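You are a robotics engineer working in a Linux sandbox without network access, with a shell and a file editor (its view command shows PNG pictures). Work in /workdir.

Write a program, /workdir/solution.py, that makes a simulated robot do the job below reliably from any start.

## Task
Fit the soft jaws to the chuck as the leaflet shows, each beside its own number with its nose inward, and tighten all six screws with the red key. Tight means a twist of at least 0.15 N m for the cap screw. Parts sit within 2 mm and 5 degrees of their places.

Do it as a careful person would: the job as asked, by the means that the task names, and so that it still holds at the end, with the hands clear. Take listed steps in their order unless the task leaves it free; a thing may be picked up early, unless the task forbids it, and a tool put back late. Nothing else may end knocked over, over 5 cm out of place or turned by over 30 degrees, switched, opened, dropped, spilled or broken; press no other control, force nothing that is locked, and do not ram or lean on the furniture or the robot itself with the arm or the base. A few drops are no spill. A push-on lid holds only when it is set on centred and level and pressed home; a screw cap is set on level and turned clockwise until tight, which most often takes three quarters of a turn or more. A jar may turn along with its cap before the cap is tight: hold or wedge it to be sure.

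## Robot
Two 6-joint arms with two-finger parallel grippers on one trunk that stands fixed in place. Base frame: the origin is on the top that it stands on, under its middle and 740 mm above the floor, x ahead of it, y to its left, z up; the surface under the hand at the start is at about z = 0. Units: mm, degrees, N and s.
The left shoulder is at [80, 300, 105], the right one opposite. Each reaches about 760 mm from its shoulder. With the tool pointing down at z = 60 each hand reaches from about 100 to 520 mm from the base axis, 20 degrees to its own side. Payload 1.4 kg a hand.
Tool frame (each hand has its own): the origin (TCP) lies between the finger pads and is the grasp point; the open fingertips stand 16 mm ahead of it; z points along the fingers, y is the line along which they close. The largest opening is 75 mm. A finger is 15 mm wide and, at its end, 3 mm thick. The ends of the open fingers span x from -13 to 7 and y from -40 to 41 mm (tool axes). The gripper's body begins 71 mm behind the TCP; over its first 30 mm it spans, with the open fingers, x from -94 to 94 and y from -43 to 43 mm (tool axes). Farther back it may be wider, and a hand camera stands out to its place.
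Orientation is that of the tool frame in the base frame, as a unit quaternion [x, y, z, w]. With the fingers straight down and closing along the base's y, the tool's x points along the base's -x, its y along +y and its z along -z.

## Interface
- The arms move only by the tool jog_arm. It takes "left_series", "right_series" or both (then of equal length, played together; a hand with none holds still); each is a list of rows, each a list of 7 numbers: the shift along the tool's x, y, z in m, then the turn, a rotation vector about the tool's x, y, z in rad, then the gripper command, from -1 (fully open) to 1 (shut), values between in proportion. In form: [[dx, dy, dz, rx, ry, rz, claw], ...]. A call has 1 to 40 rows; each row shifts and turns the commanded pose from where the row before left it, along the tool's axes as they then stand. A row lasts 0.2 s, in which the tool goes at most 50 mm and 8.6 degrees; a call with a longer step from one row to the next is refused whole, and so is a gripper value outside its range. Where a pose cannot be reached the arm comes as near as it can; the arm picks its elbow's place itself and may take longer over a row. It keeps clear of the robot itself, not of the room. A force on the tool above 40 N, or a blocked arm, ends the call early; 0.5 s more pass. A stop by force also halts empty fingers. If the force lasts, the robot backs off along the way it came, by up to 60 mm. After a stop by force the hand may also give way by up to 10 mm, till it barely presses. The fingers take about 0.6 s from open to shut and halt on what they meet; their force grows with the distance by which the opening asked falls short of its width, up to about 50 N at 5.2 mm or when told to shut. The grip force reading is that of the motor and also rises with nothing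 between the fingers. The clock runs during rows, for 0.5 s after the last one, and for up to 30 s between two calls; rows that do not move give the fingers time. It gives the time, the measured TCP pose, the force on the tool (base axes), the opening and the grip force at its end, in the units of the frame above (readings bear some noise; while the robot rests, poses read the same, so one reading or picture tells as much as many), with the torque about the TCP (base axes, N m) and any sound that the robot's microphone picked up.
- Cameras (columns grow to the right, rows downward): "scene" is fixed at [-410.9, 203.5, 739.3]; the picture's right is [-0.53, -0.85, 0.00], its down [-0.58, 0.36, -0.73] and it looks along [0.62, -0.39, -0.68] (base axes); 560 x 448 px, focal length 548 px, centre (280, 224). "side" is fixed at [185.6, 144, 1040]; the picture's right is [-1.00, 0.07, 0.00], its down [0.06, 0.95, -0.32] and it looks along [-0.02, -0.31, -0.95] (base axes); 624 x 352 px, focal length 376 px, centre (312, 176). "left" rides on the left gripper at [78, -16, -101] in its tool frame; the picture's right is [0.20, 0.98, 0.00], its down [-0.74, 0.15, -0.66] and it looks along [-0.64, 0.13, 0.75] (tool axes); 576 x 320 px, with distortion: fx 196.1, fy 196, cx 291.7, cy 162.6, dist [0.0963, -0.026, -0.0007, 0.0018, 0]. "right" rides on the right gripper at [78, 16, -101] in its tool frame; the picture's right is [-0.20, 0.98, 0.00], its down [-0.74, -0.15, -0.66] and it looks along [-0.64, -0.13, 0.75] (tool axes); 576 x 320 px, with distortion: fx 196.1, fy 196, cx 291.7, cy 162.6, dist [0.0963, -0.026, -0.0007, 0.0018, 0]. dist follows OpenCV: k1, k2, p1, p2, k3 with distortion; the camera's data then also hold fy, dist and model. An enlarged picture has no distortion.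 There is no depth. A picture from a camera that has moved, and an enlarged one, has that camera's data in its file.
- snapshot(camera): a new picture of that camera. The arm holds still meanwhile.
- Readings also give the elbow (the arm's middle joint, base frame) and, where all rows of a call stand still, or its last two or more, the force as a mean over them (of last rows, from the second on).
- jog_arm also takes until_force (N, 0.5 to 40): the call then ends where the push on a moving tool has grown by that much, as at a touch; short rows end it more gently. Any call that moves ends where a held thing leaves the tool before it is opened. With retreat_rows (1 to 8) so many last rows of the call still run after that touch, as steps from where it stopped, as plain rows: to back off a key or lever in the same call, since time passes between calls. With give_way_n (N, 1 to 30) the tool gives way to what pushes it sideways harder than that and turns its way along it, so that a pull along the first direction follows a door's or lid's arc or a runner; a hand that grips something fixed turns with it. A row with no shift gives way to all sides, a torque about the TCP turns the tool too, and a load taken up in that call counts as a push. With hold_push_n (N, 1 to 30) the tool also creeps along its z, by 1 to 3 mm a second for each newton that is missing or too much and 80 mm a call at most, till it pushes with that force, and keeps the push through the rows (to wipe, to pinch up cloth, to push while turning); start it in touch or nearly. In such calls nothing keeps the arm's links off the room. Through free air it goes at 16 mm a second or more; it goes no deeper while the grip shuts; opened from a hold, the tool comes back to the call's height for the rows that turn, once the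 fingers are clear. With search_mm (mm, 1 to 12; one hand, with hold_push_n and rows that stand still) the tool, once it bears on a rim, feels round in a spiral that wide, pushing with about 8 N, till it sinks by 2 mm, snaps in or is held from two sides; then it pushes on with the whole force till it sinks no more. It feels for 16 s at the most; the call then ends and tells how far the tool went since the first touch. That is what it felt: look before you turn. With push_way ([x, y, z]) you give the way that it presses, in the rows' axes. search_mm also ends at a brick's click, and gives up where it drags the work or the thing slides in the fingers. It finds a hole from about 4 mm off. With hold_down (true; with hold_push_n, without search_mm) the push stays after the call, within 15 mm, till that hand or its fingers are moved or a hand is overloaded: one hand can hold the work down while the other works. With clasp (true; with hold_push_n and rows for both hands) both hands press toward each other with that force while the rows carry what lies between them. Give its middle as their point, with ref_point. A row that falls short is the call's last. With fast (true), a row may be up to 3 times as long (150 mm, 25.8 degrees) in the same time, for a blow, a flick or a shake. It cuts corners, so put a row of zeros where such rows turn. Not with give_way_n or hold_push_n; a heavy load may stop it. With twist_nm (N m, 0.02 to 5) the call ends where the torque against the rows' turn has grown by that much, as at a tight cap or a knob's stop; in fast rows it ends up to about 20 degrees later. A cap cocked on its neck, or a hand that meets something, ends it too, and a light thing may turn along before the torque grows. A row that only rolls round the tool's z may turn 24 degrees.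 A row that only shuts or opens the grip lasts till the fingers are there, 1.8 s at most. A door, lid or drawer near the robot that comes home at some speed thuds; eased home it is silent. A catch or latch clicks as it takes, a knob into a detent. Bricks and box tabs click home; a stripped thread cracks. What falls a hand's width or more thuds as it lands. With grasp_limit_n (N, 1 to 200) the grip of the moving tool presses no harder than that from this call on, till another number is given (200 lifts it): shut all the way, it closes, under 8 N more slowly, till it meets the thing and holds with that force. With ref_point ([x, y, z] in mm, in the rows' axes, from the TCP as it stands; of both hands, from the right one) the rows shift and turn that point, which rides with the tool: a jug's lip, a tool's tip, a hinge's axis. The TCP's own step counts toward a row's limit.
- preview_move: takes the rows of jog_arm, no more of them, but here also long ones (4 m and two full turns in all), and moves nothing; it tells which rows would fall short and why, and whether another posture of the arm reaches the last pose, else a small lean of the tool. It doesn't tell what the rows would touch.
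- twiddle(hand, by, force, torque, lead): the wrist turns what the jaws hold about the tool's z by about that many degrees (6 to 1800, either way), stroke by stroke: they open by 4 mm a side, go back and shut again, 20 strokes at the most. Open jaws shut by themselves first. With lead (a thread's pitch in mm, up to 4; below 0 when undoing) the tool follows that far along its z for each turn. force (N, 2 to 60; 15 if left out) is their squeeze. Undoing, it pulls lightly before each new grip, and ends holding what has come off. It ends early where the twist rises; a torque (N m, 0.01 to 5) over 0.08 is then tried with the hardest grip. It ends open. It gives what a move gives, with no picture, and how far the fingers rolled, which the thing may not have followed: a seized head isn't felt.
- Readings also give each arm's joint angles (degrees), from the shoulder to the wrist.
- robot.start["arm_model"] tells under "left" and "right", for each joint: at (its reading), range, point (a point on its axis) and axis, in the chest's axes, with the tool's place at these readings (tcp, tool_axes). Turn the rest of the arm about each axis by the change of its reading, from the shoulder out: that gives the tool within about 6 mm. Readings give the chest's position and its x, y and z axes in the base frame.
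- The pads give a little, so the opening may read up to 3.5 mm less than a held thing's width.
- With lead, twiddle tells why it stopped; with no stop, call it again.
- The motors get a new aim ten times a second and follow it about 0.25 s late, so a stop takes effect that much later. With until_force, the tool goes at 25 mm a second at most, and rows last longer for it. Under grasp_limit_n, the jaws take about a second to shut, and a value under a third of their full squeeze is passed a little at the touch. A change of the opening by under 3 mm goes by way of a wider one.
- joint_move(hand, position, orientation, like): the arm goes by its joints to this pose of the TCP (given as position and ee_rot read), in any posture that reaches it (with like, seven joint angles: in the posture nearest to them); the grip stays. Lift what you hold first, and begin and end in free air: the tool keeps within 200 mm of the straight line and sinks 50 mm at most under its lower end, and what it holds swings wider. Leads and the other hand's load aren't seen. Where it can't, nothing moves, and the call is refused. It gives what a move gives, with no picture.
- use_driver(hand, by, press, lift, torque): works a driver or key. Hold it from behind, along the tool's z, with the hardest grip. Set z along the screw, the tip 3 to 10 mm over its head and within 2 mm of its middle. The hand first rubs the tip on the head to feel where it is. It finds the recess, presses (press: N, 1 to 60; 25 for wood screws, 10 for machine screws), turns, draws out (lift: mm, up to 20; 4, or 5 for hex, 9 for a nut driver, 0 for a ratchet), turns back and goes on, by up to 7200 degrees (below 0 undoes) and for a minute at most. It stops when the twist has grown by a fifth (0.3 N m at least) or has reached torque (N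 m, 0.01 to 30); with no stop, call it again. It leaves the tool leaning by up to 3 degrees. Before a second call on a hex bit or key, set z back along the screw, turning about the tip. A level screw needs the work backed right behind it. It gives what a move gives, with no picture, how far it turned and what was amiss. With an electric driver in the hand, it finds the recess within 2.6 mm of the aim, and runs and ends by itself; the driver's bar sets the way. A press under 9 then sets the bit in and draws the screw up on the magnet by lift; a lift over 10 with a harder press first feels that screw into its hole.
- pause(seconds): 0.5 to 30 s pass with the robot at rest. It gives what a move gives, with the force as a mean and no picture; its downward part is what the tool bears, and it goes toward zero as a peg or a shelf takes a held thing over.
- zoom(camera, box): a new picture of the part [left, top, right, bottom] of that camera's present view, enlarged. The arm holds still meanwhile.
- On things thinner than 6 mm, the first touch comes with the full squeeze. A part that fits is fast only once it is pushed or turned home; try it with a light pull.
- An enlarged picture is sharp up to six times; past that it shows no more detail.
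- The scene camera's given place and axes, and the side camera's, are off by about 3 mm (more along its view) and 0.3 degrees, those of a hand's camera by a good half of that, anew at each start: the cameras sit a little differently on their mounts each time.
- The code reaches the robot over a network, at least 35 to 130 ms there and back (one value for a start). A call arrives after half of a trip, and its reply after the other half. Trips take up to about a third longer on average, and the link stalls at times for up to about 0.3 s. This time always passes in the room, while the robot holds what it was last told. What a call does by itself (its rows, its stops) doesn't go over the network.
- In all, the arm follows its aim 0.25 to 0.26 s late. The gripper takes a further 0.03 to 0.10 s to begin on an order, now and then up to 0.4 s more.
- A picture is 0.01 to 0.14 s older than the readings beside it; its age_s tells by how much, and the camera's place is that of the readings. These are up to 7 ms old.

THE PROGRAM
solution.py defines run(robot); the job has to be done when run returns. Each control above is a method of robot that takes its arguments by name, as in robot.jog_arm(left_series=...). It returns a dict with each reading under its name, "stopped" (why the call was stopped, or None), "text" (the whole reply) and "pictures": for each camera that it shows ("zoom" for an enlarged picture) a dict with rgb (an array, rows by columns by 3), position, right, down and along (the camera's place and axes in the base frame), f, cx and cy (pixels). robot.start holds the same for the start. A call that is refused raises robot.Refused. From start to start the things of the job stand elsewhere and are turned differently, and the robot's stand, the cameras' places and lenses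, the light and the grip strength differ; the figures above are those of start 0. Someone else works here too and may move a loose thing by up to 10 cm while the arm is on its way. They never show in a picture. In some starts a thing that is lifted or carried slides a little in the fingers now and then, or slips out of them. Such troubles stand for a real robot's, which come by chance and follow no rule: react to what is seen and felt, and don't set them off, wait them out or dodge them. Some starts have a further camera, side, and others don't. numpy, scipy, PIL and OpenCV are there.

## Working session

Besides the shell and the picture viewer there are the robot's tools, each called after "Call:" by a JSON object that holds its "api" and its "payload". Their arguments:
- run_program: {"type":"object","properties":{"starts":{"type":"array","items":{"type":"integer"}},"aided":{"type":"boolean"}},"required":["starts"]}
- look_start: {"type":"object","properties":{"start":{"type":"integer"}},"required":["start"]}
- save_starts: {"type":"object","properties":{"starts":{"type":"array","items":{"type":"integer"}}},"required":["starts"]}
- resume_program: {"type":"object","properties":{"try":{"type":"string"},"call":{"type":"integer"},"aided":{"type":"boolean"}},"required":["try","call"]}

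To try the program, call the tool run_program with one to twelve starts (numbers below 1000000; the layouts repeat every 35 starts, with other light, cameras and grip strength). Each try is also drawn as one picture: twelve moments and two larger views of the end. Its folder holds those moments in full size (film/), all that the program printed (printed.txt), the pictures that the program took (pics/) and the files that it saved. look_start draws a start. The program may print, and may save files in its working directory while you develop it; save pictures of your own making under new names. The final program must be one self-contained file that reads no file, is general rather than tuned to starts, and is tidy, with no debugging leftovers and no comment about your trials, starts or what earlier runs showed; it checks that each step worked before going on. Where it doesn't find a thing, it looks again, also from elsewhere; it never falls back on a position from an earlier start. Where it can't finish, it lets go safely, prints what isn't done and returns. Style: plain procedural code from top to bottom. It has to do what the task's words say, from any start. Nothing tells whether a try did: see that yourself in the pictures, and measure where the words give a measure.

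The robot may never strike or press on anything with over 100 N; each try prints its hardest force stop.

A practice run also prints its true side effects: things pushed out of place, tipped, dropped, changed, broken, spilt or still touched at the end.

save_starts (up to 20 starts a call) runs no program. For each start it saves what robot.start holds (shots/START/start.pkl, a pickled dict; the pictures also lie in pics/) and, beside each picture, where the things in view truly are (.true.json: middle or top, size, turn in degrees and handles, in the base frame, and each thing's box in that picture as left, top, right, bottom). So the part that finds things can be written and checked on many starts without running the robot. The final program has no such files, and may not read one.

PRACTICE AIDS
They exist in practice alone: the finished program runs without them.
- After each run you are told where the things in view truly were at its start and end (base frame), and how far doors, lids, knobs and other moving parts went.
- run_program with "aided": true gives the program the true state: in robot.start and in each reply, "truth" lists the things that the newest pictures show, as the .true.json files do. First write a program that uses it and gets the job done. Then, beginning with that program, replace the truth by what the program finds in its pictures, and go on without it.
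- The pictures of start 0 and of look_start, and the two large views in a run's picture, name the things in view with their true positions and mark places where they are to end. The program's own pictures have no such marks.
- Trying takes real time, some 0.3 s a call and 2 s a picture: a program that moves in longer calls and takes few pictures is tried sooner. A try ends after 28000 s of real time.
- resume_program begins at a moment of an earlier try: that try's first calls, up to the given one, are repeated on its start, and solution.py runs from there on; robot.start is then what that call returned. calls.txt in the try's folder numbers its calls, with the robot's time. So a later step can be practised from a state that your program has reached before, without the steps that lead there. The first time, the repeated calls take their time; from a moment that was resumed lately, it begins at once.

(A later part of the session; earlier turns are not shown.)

```bash
cd /workdir; cat runs/018_start5/printed.txt
```

```text
0 down [0. 0.] [-0.37 -0.39 -3.27] 61.6 [0.2, -2.0, 4.5] [-0.13, 0.12, 0.0]
  turned [-0.79  0.33 -3.19] 46.7 [-1.0, -3.4, 4.7] [-0.17, 0.21, 0.03]
  more [-1.17  1.04 -2.83] -18.6 [-4.8, -1.1, 3.3] [-0.04, 0.29, 0.03]
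  MISS
1 down [0. 0.] [-0.55 -0.38 -3.23] 61.6 [-0.3, -1.7, 3.7] [-0.13, 0.1, -0.01]
  turned [-1.    0.62 -3.15] 46.4 [-0.5, -1.2, 4.3] [-0.05, 0.15, 0.05]
  more [-0.59  1.53 -2.88] -18.5 [-3.6, -1.4, 2.1] [0.0, 0.28, 0.02]
  MISS
2 down [0. 0.] [-0.3  -0.27 -6.86] 61.7 [0.0, -0.1, 2.5] [-0.09, 0.07, -0.02]
  turned [-1.11  1.37 -6.84] 46.7 [1.4, -1.1, 2.8] [-0.02, 0.08, 0.07]
  end [ 0.01  1.59 -6.64] -58.1 [-1.4, -0.5, -0.1] [0.01, 0.08, 0.02]
  x [-0.1   1.12  0.37 -0.91] [([415.0, -221.0, 81.0], 82.0, 0), ([415.0, -221.0, 148.0], -44.0, 1)]
3 down [0. 0.] [ 0.38 -0.17 -6.7 ] 61.5 [0.4, -0.7, 2.0] [-0.05, 0.07, -0.02]
  turned [ 0.17  0.49 -7.03] 46.9 [0.5, -2.1, 2.8] [-0.05, 0.08, 0.03]
  end [ 0.61  0.   -6.66] -58.2 [-1.5, -1.9, 0.3] [0.0, 0.04, 0.0]
  x [ 0.02  1.18  0.16 -1.03] [([415.0, -221.0, 80.0], -37.0, 0), ([416.0, -221.0, 148.0], -44.0, 1)]
4 down [0. 0.] [ 1.67  0.72 -2.73] 61.5 [-0.1, -1.1, 4.1] [-0.12, 0.12, -0.03]
  turned [ 0.18  0.72 -3.84] 46.5 [-1.1, -3.2, 4.2] [-0.14, 0.19, 0.02]
  more [ 0.49 -0.3  -3.56] -18.8 [-3.4, -1.1, 1.9] [-0.01, 0.2, 0.03]
  MISS
5 down [0. 0.] [ 0.23  0.48 -3.66] 61.4 [-0.5, -1.6, 3.8] [-0.11, 0.1, -0.03]
  turned [ 0.6   0.99 -7.22] 46.8 [0.7, -2.3, 4.2] [-0.1, 0.15, 0.04]
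  end [ 0.88 -0.34 -7.07] -57.9 [-1.4, -0.9, -0.3] [-0.06, -0.01, 0.05]
  x [ 0.2   1.29 -0.24 -1.07] [([415.0, -221.0, 80.0], 142.0, 0), ([416.0, -221.0, 147.0], -44.0, 1)]
6 down [0. 0.] [ 1.33  0.53 -2.8 ] 61.8 [-2.2, -1.5, 3.9] [-0.13, 0.08, -0.02]
  turned [-0.19  0.99 -4.05] 46.9 [-0.7, -3.5, 5.0] [-0.12, 0.12, 0.08]
  more [ 0.93 -0.14 -3.65] -18.9 [-2.9, -1.5, 3.0] [-0.02, 0.2, 0.03]
  MISS
7 down [0. 0.] [ 0.04  0.68 -4.31] 61.8 [0.1, -2.2, 5.0] [-0.13, 0.11, -0.01]
  turned [-0.23  1.47 -7.52] 47.2 [0.2, -1.9, 0.7] [0.03, 0.01, 0.0]
  end [ 1.39 -1.08 -7.19] -57.9 [-0.8, -1.6, 0.8] [-0.05, 0.0, 0.0]
  x [ 0.2   1.23 -0.91 -1.34] [([415.0, -221.0, 79.0], -38.0, 0), ([416.0, -221.0, 147.0], -44.0, 1)]
8 down [-0.98 -1.14] [ 0.28 -0.19 -7.44] 61.7 [0.8, 0.0, 2.4] [-0.01, 0.06, -0.02]
  turned [ 0.39  1.13 -7.07] 47.3 [1.8, -1.3, 0.7] [-0.01, 0.02, 0.02]
  end [ 0.73 -0.82 -7.46] -57.9 [-0.4, 0.6, 0.6] [-0.04, 0.11, -0.02]
  x [ 0.28  1.04 -1.11 -1.39] [([415.0, -221.0, 78.0], -157.0, 0), ([416.0, -221.0, 146.0], -44.0, 1)]
9 down [-0.25  1.98] [ 0.21  1.79 -7.67] 61.9 [0.5, -0.1, 2.1] [-0.06, 0.04, 0.01]
  turned [ 0.28  2.   -7.69] 46.9 [1.7, -1.9, 3.3] [-0.02, 0.0, 0.07]
  end [ 1.08 -0.64 -7.57] -58.0 [-0.1, -1.6, 0.6] [-0.04, -0.02, 0.0]
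  x [ 0.43  0.9  -1.3  -1.48] [([415.0, -221.0, 78.0], 82.0, 0), ([416.0, -222.0, 146.0], -45.0, 1)]
10 down [2.42 0.64] [ 2.53  0.3  -3.49] 61.6 [-1.2, -0.9, 3.9] [-0.09, 0.11, 0.0]
  turned [ 5.01  4.71 -2.96] 47.5 [1.4, -1.0, 4.0] [0.01, 0.04, 0.04]
  more [ 8.79  2.35 -2.71] -19.2 [0.0, 0.3, 0.1] [-0.01, -0.03, 0.0]
  MISS
11 down [2.98 0.31] [ 2.23  1.29 -3.09] 61.7 [-0.2, -1.6, 4.6] [-0.08, 0.07, -0.02]
  turned [ 5.11  4.93 -3.2 ] 47.4 [0.3, -1.0, 2.7] [0.04, 0.04, 0.03]
  more [ 9.28  2.26 -2.56] -19.2 [-0.5, 0.0, 1.7] [0.0, 0.0, 0.02]
  MISS
12 down [ 0. -0.] [ 1.89  1.07 -2.96] 61.7 [0.4, -0.9, 3.9] [-0.06, 0.0, -0.03]
  turned [ 0.57  2.29 -4.22] 47.3 [0.6, -1.5, 3.7] [-0.02, 0.07, 0.02]
  more [ 1.81 -0.2  -3.59] -19.0 [-1.7, -1.1, 0.8] [-0.05, 0.1, 0.01]
  MISS
13 down [ 0.85 -0.52] [ 0.4   1.88 -7.59] 61.8 [0.9, -0.2, 1.3] [0.08, 0.01, -0.04]
  turned [ 0.66  2.41 -7.42] 47.4 [1.6, -1.7, 2.4] [-0.02, 0.02, 0.07]
  end [ 1.6  -1.45 -7.48] -58.2 [-1.1, -1.8, 0.6] [0.08, 0.03, 0.04]
  x [ 0.65  0.63 -1.64 -1.55] [([415.0, -221.0, 77.0], -98.0, 0), ([416.0, -222.0, 145.0], -45.0, 1)]
14 down [-1.18 -0.93] [-0.43  0.82 -3.22] 62.1 [0.5, -2.8, 3.7] [-0.06, 0.02, -0.02]
  turned [ 0.51  2.8  -4.93] 47.5 [1.1, -0.9, 1.9] [0.04, -0.01, 0.01]
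  more [ 1.82 -0.01 -5.33] -18.9 [-0.2, -1.5, -0.6] [0.0, -0.04, 0.04]
  MISS
15 down [-0.26 -1.98] [ 0.13 -1.48 -3.47] 61.9 [0.3, -0.2, 3.3] [-0.07, 0.06, 0.03]
  turned [ 2.05  1.42 -3.03] 47.5 [0.8, -2.0, 2.2] [-0.02, 0.02, 0.06]
  more [ 2.42 -0.08 -7.19] -18.9 [-0.6, -1.0, -1.8] [0.0, -0.13, 0.04]
  end [ 1.24 -1.93 -7.34] -58.2 [1.9, 0.4, 0.7] [-0.13, -0.05, -0.02]
  x [ 0.8   0.31 -1.99 -1.52] [([415.0, -221.0, 77.0], 141.0, 0), ([416.0, -222.0, 145.0], -44.0, 1)]
16 down [-2.41 -0.68] [-2.29 -0.41 -3.09] 61.9 [0.8, -1.1, 2.5] [-0.03, 0.05, 0.03]
  turned [-0.27  1.91 -3.13] 47.5 [1.3, -1.5, 2.3] [0.06, -0.01, 0.04]
  more [ 2.01  0.6  -6.45] -18.9 [0.7, -1.2, -0.3] [-0.01, -0.12, 0.03]
  end [ 1.14 -1.19 -6.72] -58.2 [0.3, -1.8, -1.1] [-0.04, -0.05, 0.04]
  x [ 0.96  0.11 -2.25 -1.53] [([415.0, -221.0, 77.0], 83.0, 0), ([416.0, -222.0, 145.0], -44.0, 1)]
17 down [ 2.75 -1.19] [ 2.78 -2.52 -3.01] 61.8 [0.7, -1.1, 3.4] [-0.06, 0.02, 0.0]
  turned [ 4.33  1.18 -2.82] 47.4 [0.5, -1.8, 1.5] [0.02, 0.0, 0.01]
  more [ 7.16  0.31 -2.24] -18.8 [-0.3, -1.2, 0.6] [-0.03, -0.08, 0.03]
  MISS
18 down [ 0. -0.] [ 1.14 -1.03 -2.95] 61.7 [1.5, 1.1, 2.7] [0.0, 0.03, -0.03]
  turned [ 2.47  1.03 -2.86] 47.4 [-0.4, 0.6, 0.3] [0.04, 0.01, 0.03]
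  more [ 5.16  1.33 -2.41] -18.8 [-1.4, -1.0, 1.5] [0.01, 0.07, 0.04]
  MISS
19 down [1.   0.02] [ 1.39 -0.78 -2.6 ] 61.9 [1.7, -1.5, 3.8] [-0.03, 0.05, -0.04]
  turned [ 2.42  2.13 -2.79] 47.7 [0.3, -0.2, 2.8] [-0.02, 0.06, 0.02]
  more [ 6.38  1.38 -2.06] -19.0 [-1.8, -0.9, 0.9] [0.02, 0.01, -0.02]
  MISS
20 down [ 0.94 -1.17] [-0.83 -3.99 -4.77] 62.1 [0.7, -2.4, 4.4] [-0.13, 0.07, 0.02]
  turned [ 0.12 -4.24 -4.83] 46.7 [0.0, -2.3, 1.3] [-0.08, 0.09, 0.05]
  end [-0.85 -9.56 -4.01] -58.1 [0.7, -0.4, 0.7] [-0.04, 0.01, 0.03]
  x [ 0.75 -1.34 -3.24 -0.44] [([415.0, -221.0, 77.0], 80.0, 0), ([414.0, -229.0, 147.0], -44.0, 2)]
21 down [1.96 0.42] [-1.57 -2.91 -4.57] 61.8 [-0.3, -1.2, 2.8] [-0.13, 0.09, 0.0]
  turned [-0.76 -2.73 -4.57] 46.5 [-0.3, -2.9, 2.7] [-0.18, 0.12, 0.02]
  end [-1.16 -7.06 -3.85] -58.2 [-0.9, -2.1, 0.3] [-0.07, -0.01, -0.01]
  x [ 0.53 -2.41 -3.9   0.42] [([415.0, -221.0, 77.0], 80.0, 0), ([413.0, -230.0, 147.0], -44.0, 2)]
22 down [-0.32 -2.48] [-0.77 -5.08 -4.14] 62.0 [1.2, -1.3, 3.0] [-0.07, 0.06, -0.02]
  turned [ 0.02 -2.01 -4.33] 47.4 [1.5, -0.1, 1.7] [0.02, 0.01, 0.04]
  end [-0.3  -5.09 -3.91] -58.0 [0.0, -1.9, -1.3] [-0.05, -0.02, 0.03]
  x [ 0.47 -3.18 -4.43  1.  ] [([415.0, -221.0, 77.0], 80.0, 0), ([413.0, -230.0, 147.0], -44.0, 2)]
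23 down [1.35 2.68] [-1.27 -0.52 -3.98] 61.7 [-0.3, -1.9, 2.5] [-0.15, 0.11, 0.01]
  turned [-0.76 -0.48 -3.95] 46.8 [-1.2, -2.4, 3.5] [-0.15, 0.11, 0.02]
  end [ 0.58 -4.19 -3.64] -58.0 [-0.6, -2.0, 0.8] [-0.01, 0.0, 0.01]
  x [ 0.55 -3.82 -4.94  1.39] [([415.0, -221.0, 77.0], 80.0, 0), ([414.0, -231.0, 147.0], -44.0, 2)]
24 down [ 0. -0.] [-0.73 -3.01 -3.81] 61.8 [1.4, -1.0, 2.4] [-0.07, 0.09, -0.01]
  turned [-0.22 -0.14 -3.74] 47.4 [1.6, -1.7, 2.0] [-0.05, 0.01, 0.01]
  end [ 1.5  -3.22 -3.28] -57.9 [-0.8, -1.3, 0.3] [-0.01, -0.03, 0.0]
  x [ 0.57 -4.56 -5.55  1.34] [([415.0, -221.0, 77.0], 80.0, 0), ([414.0, -231.0, 147.0], -44.0, 2)]
25 down [-0.97 -0.26] [-1.99 -3.98 -3.61] 61.9 [1.4, -0.2, 2.1] [-0.06, 0.06, 0.03]
  turned [-0.74 -0.1  -3.36] 47.7 [1.4, -2.2, 3.1] [-0.04, 0.04, 0.02]
  end [ 1.73 -2.84 -2.94] -58.0 [-1.0, -0.6, 0.4] [0.0, 0.06, 0.01]
  x [ 0.74 -5.09 -6.11  1.34] [([415.0, -221.0, 77.0], 80.0, 0), ([415.0, -232.0, 147.0], -44.0, 2)]
26 down [-0.46  1.43] [-1.84 -0.71 -3.66] 61.9 [0.3, -0.3, 2.2] [-0.04, 0.08, -0.04]
  turned [-0.69 -0.05 -3.17] 47.1 [1.4, -1.1, 2.1] [-0.04, 0.01, -0.01]
  end [ 1.61 -2.33 -2.86] -58.2 [-0.1, -1.5, -0.2] [-0.04, -0.01, 0.04]
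  x [ 0.93 -5.5  -6.57  1.35] [([415.0, -221.0, 77.0], 80.0, 0), ([415.0, -232.0, 147.0], -44.0, 3)]
27 down [-1.77  0.93] [-2.49 -1.05 -3.2 ] 61.9 [0.4, -0.9, 2.4] [-0.06, 0.03, -0.03]
  turned [-1.73  1.11 -3.01] 47.7 [0.4, -1.1, 0.4] [0.01, -0.03, 0.01]
  end [ 1.47 -1.58 -2.63] -57.7 [-1.4, -1.7, 0.9] [0.06, 0.06, 0.01]
  x [ 1.13 -5.77 -6.9   1.33] [([415.0, -221.0, 77.0], 80.0, 0), ([415.0, -232.0, 147.0], -44.0, 3)]
28 down [2.46 0.44] [ 0.02 -1.68 -2.74] 61.9 [0.2, 0.1, 2.4] [-0.05, 0.05, -0.03]
  turned [ 1.82  1.02 -2.68] 47.7 [0.0, 0.4, 1.0] [0.07, 0.0, 0.03]
  end [ 1.61 -1.76 -2.43] -57.9 [-0.8, -1.3, 0.4] [-0.02, 0.03, 0.03]
  x [ 1.36 -6.06 -7.27  1.32] [([415.0, -221.0, 77.0], 80.0, 0), ([416.0, -232.0, 147.0], -44.0, 3)]
29 down [2.13 2.11] [ 0.49  1.54 -2.38] 61.9 [1.0, -0.7, 2.7] [-0.07, 0.05, 0.01]
  turned [ 1.26  2.08 -2.57] 47.4 [0.8, -0.9, 0.9] [0.02, -0.01, 0.02]
  end [ 2.93 -1.74 -2.21] -57.8 [-0.4, -0.8, 0.4] [-0.01, -0.03, 0.01]
  x [ 1.79 -6.35 -7.77  1.17] [([415.0, -221.0, 77.0], 80.0, 0), ([417.0, -232.0, 147.0], -44.0, 3)]
30 down [-0. -0.] [-0.8  -2.33 -2.37] 62.1 [1.1, -1.0, 2.1] [-0.03, 0.05, -0.01]
  turned [-0.22  0.72 -2.22] 47.4 [1.1, -1.6, 2.2] [0.07, 0.06, 0.03]
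  end [ 2.78 -1.55 -1.91] -58.1 [0.7, -1.4, 1.0] [0.03, 0.0, 0.03]
  x [ 2.02 -6.62 -8.49  0.77] [([415.0, -221.0, 77.0], 80.0, 0), ([418.0, -233.0, 147.0], -44.0, 3)]
31 down [-0.6 -0.8] [-1.73 -3.75 -2.11] 61.8 [1.1, 0.2, 2.2] [-0.06, 0.05, 0.01]
  turned [-0.51 -0.51 -1.92] 47.5 [0.6, -1.0, 0.9] [0.05, -0.02, 0.0]
  end [ 2.51 -1.21 -1.66] -58.2 [0.3, -2.2, -1.4] [-0.02, 0.01, -0.01]
  x [ 2.38 -6.91 -8.89  0.52] [([415.0, -221.0, 77.0], 80.0, 0), ([418.0, -233.0, 147.0], -44.0, 3)]
real 465.69993352890015
CHECKPOINT tight call 409
```

```bash
cd /workdir; ls; ls runs | tail -30; wc -l dev/*.py; cat dev/m1.py
```

```text
dev
pics
runs
shots
solution.py
start0
tmp
002_start1
004_start3
005_start3
006_start5
007_start5
008_start5
009_start5
010_start2
011_start0
011_start11
011_start19
011_start21
011_start22
011_start25
011_start27
011_start8
012_start22
012_start25
012_start5
013_start5
014_start5
015_start5
016_start5
017_start5
018_start5
   25 dev/ba.py
   58 dev/base.py
   37 dev/dbg.py
   38 dev/kin.py
  250 dev/m1.py
  239 dev/m2.py
  147 dev/m3.py
  199 dev/m4.py
  170 dev/m5.py
   84 dev/m6.py
   32 dev/rec.py
  101 dev/vis.py
 1380 total
import cv2
import numpy as np
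from functools import partial
from types import SimpleNamespace as Bag
from scipy.optimize import least_squares
from scipy.spatial.transform import Rotation

# ---------------------------------------------------------------- geometry

DEG = np.pi / 180
UP = np.array([0., 0., 1.])
DOWNWARD = np.diag([-1., 1., -1.])


def turn(vector):
    return cv2.Rodrigues(np.asarray(vector, float))[0]


def turn_of(R):
    return Rotation.from_matrix(R).as_rotvec()


def spin(axis, angle):
    """Rotation matrices about a coordinate axis (0, 1, 2), for any array of angles in radians."""
    angle = np.asarray(angle, float)
    i, j = (axis + 1) % 3, (axis + 2) % 3
    R = np.zeros(angle.shape + (3, 3))
    R[..., axis, axis] = 1
    R[..., i, i] = R[..., j, j] = np.cos(angle)
    R[..., j, i] = np.sin(angle)
    R[..., i, j] = -R[..., j, i]
    return R


def frame(p=(0, 0, 0), R=np.eye(3)):
    p, R = np.asarray(p, float), np.asarray(R, float)
    T = np.zeros(np.broadcast_shapes(p.shape[:-1], R.shape[:-2]) + (4, 4))
    T[..., :3, :3], T[..., :3, 3], T[..., 3, 3] = R, p, 1
    return T


def inverse(T):
    return np.linalg.inv(T)


def apply(T, points):
    return np.asarray(points, float) @ np.swapaxes(T[..., :3, :3], -1, -2) + (T[..., None, :3, 3] if T.ndim > 2 else T[:3, 3])


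def nudge(v):
    return frame(v[:3], turn(v[3:]))


def between(A, B):
    D = inverse(A) @ B
    return np.r_[D[:3, 3], turn_of(D[:3, :3])]


def shifted(T, by):
    return frame(by) @ T


def flat(x, y, z, yaw):
    return frame((x, y, z), spin(2, yaw * DEG))


def yaw_of(T):
    return np.arctan2(T[1, 0], T[0, 0]) / DEG


def wrap(angle, period=360):
    return (angle + period / 2) % period - period / 2


def unit(v):
    return v / (np.linalg.norm(v, axis=-1, keepdims=True) + 1e-12)


def polar(radius, angle, z=0.):
    return np.array([radius * np.cos(angle * DEG), radius * np.sin(angle * DEG), z])


def facing(yaw, tilt, lean=0.):
    """Tool axes: fingers down, tilted toward the heading (camera below them) and leant sideways."""
    return spin(2, np.asarray(yaw) * DEG) @ spin(1, -np.asarray(tilt) * DEG) @ DOWNWARD @ spin(0, np.asarray(lean) * DEG)


def grid(*axes):
    return [a.ravel().astype(float) for a in np.meshgrid(*axes, indexing="ij")]


# ---------------------------------------------------------------- the arm

LOW = np.array([-140, -86, 24, -86, -80, -116]) * DEG
HIGH = np.array([140, 110, 170, 86.5, 80, 116]) * DEG
SLACK = np.array([.22, .27, .27, .2, .27, .22]) * DEG


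def read_pose(reading, hand):
    return frame(reading[hand + "_position"], Rotation.from_quat(reading[hand + "_ee_rot"]).as_matrix())


def make_arm(robot, hand):
    """Link lengths and camera mount from the robot's own description."""
    start = robot.start
    model, picture = start["arm_model"][hand], start["pictures"][hand]
    chest = np.array(start["chest position"], float)
    point, axis = np.array(model["point"], float), unit(np.array(model["axis"], float))
    axes = Rotation.from_matrix(np.array(model["tool_axes"]).T).as_matrix()
    wrist = point[5] + axis[5] * ((point[6] - point[5]) @ axis[5])
    upper, fore = point[3] - point[1], point[4] - point[3]
    arm = Bag(robot=robot, hand=hand, base=point[0, :2], height=point[1, 2] + chest[2],
              offset=np.linalg.norm((point[1] - point[0])[:2]), upper=np.linalg.norm(upper), fore=np.linalg.norm(fore),
              crook=model["at"][3] * DEG - np.arctan2(np.cross(upper, fore) @ axis[3], upper @ fore),
              neck=np.linalg.norm(wrist - point[4]), tcp=axes.T @ (np.array(model["tcp"]) - wrist))
    tool = frame(start[hand + "_position"], axes)
    arm.lens = {k: picture[k] for k in ("f", "cx", "cy", "dist")}
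    arm.size = picture["rgb"].shape[1::-1]
    arm.stated_mount = arm.mount = inverse(tool) @ camera_pose(picture)
    arm.bias, arm.sag = np.zeros(6), np.zeros(6)
    arm.claw, arm.held, arm.samples, arm.floor = -1., None, [], 105.
    take_reading(arm, start)
    arm.aim, arm.way, arm.trim = arm.q.copy(), np.zeros(6), np.zeros(6)
    return arm


def forward(arm, q, links=False):
    q = np.asarray(q, float)
    yaw = spin(2, q[..., 0])

    def link(pitch, length):
        return length * (yaw @ spin(1, pitch))[..., 2]
    pitch = q[..., 1] + q[..., 2] + q[..., 3] - np.pi
    shoulder = np.r_[arm.base, arm.height] + arm.offset * yaw[..., 0]
    elbow = shoulder + link(q[..., 1], arm.upper)
    hinge = elbow + link(q[..., 1] + q[..., 2] - arm.crook, arm.fore)
    wrist = hinge - link(pitch, arm.neck)
    neck = yaw @ spin(1, pitch) @ DOWNWARD
    R = neck @ spin(0, q[..., 4]) @ spin(2, q[..., 5])
    T = frame(wrist + R @ arm.tcp, R)
    return (T, shoulder, elbow, hinge, wrist, neck) if links else T


def backward(arm, T):
    R = T[..., :3, :3]
    wrist = T[..., :3, 3] - R @ arm.tcp
    dx, dy = wrist[..., 0] - arm.base[0], wrist[..., 1] - arm.base[1]
    yaw = np.arctan2(dy, dx)
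    M = spin(2, -yaw) @ R
    pitch = np.arctan2(-M[..., 0, 2], -M[..., 2, 2])
    r = np.hypot(dx, dy) - arm.offset + arm.neck * np.sin(pitch)
    z = wrist[..., 2] - arm.height + arm.neck * np.cos(pitch)
    bend = np.arccos(np.clip((r * r + z * z - arm.upper ** 2 - arm.fore ** 2) / (2 * arm.upper * arm.fore), -1, 1))
    shoulder = np.arctan2(r, z) - np.arctan2(arm.fore * np.sin(bend), arm.upper + arm.fore * np.cos(bend))
    elbow = bend + arm.crook
    return np.stack([yaw, shoulder, elbow, wrap(pitch + np.pi - shoulder - elbow, 2 * np.pi),
                     np.arcsin(np.clip(-M[..., 1, 2], -1, 1)), np.arctan2(M[..., 1, 0], M[..., 1, 1])], -1)


def droop(arm, q):
    """Lever of the hand's weight about each joint, in units of 100 mm."""
    T, shoulder, elbow, hinge, wrist, neck = forward(arm, q, True)
    weight = wrist + 90 * T[..., :3, 2]

    def lever(point, axis):
        return -(np.cross(axis, weight - point))[..., 2] / 100
    zero = np.zeros(np.shape(q)[:-1])
    side = neck[..., 1]
    return np.stack([zero, lever(shoulder, side), lever(elbow, side), lever(hinge, side), lever(wrist, neck[..., 0]), zero], -1)


def true_pose(arm, q=None):
    q = arm.q if q is None else q
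    return forward(arm, q + arm.bias + arm.sag * droop(arm, q))


def joints_for(arm, T):
    """The joint readings at which the tool truly stands at T."""
    q = backward(arm, T)
    return q - arm.bias - arm.sag * droop(arm, q)


def room(q):
    """Degrees left to the nearest joint limit."""
    return np.minimum(q - LOW, HIGH - q).min(-1) / DEG


def take_reading(arm, reading):
    arm.reading = reading
    arm.q = backward(arm, read_pose(reading, arm.hand))
    arm.gap = reading[arm.hand + "_finger_gap"]


def play(arm, aims, **options):
    """Send joint aims as rows of jog_arm. Returns why it stopped, or None."""
    path = [arm.aim]
    for q in aims:
        n = 1
        while True:
            part = path[-1] + (q - path[-1]) * np.arange(n + 1)[:, None] / n
            T = forward(arm, part)
            D = inverse(T[:-1]) @ T[1:]
            if np.linalg.norm(D[:, :3, 3], axis=1).max() < 45 and np.linalg.norm(turn_of(D[:, :3, :3]), axis=1).max() < 8.3 * DEG:
                break
            n += 1
        path += list(part[1:])
    path = np.array(path)
    T = forward(arm, path)
    D = inverse(T[:-1]) @ T[1:]
    rows = np.c_[D[:, :3, 3] / 1000, turn_of(D[:, :3, :3]), np.full(len(D), arm.claw)].tolist()
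    for k in range(0, len(rows), 40):
        reading = arm.robot.jog_arm(**{arm.hand + "_series": rows[k:k + 40]}, **options)
        take_reading(arm, reading)
        if reading["stopped"]:
            arm.aim, arm.way = arm.q.copy(), np.zeros(6)
            return reading["stopped"]
    for step in np.diff(path, axis=0):
        arm.way = np.clip(arm.way + step / SLACK, -1, 1)
    arm.aim = path[-1]
    return None


def camera_pose(picture):
    axes = np.c_[picture["right"], picture["down"], picture["along"]]
    return frame(picture["position"], Rotation.from_matrix(axes).as_matrix())


def lens_pixels(arm, X):
    """Pixels, in the hand camera's plain picture, of points given in its own frame."""
    x = X[..., :2] / np.maximum(X[..., 2:], 1)
    r2 = np.minimum((x * x).sum(-1, keepdims=True), 3.5)
    k = arm.lens["dist"]
    return arm.lens["f"] * x * (1 + k[0] * r2 + k[1] * r2 * r2) + [arm.lens["cx"], arm.lens["cy"]]


def zoom_box(size, pixels, pad):
    size = np.array(size, float)
    low, high = np.clip(pixels.min(0) - pad, 0, size), np.clip(pixels.max(0) + pad, 0, size)
    half = size / 2 * np.clip(((high - low) / size).max(), 1 / 6, 1)
    middle = np.clip((low + high) / 2, half, size - half)
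    return [int(round(v)) for v in np.r_[middle - half, middle + half]]


def look(arm, points=None, pad=8, box=None):
    """An enlarged picture of the hand camera that holds these points of the room."""
    pose = true_pose(arm) @ arm.mount
    if box is None:
        box = zoom_box(arm.size, lens_pixels(arm, apply(inverse(pose), points)), pad)
    picture = arm.robot.zoom(camera=arm.hand, box=box)["pictures"]["zoom"]
    return Bag(rgb=picture["rgb"], f=picture["f"], cx=picture["cx"], cy=picture["cy"], pose=pose, q=arm.q.copy(), gap=arm.gap)
```

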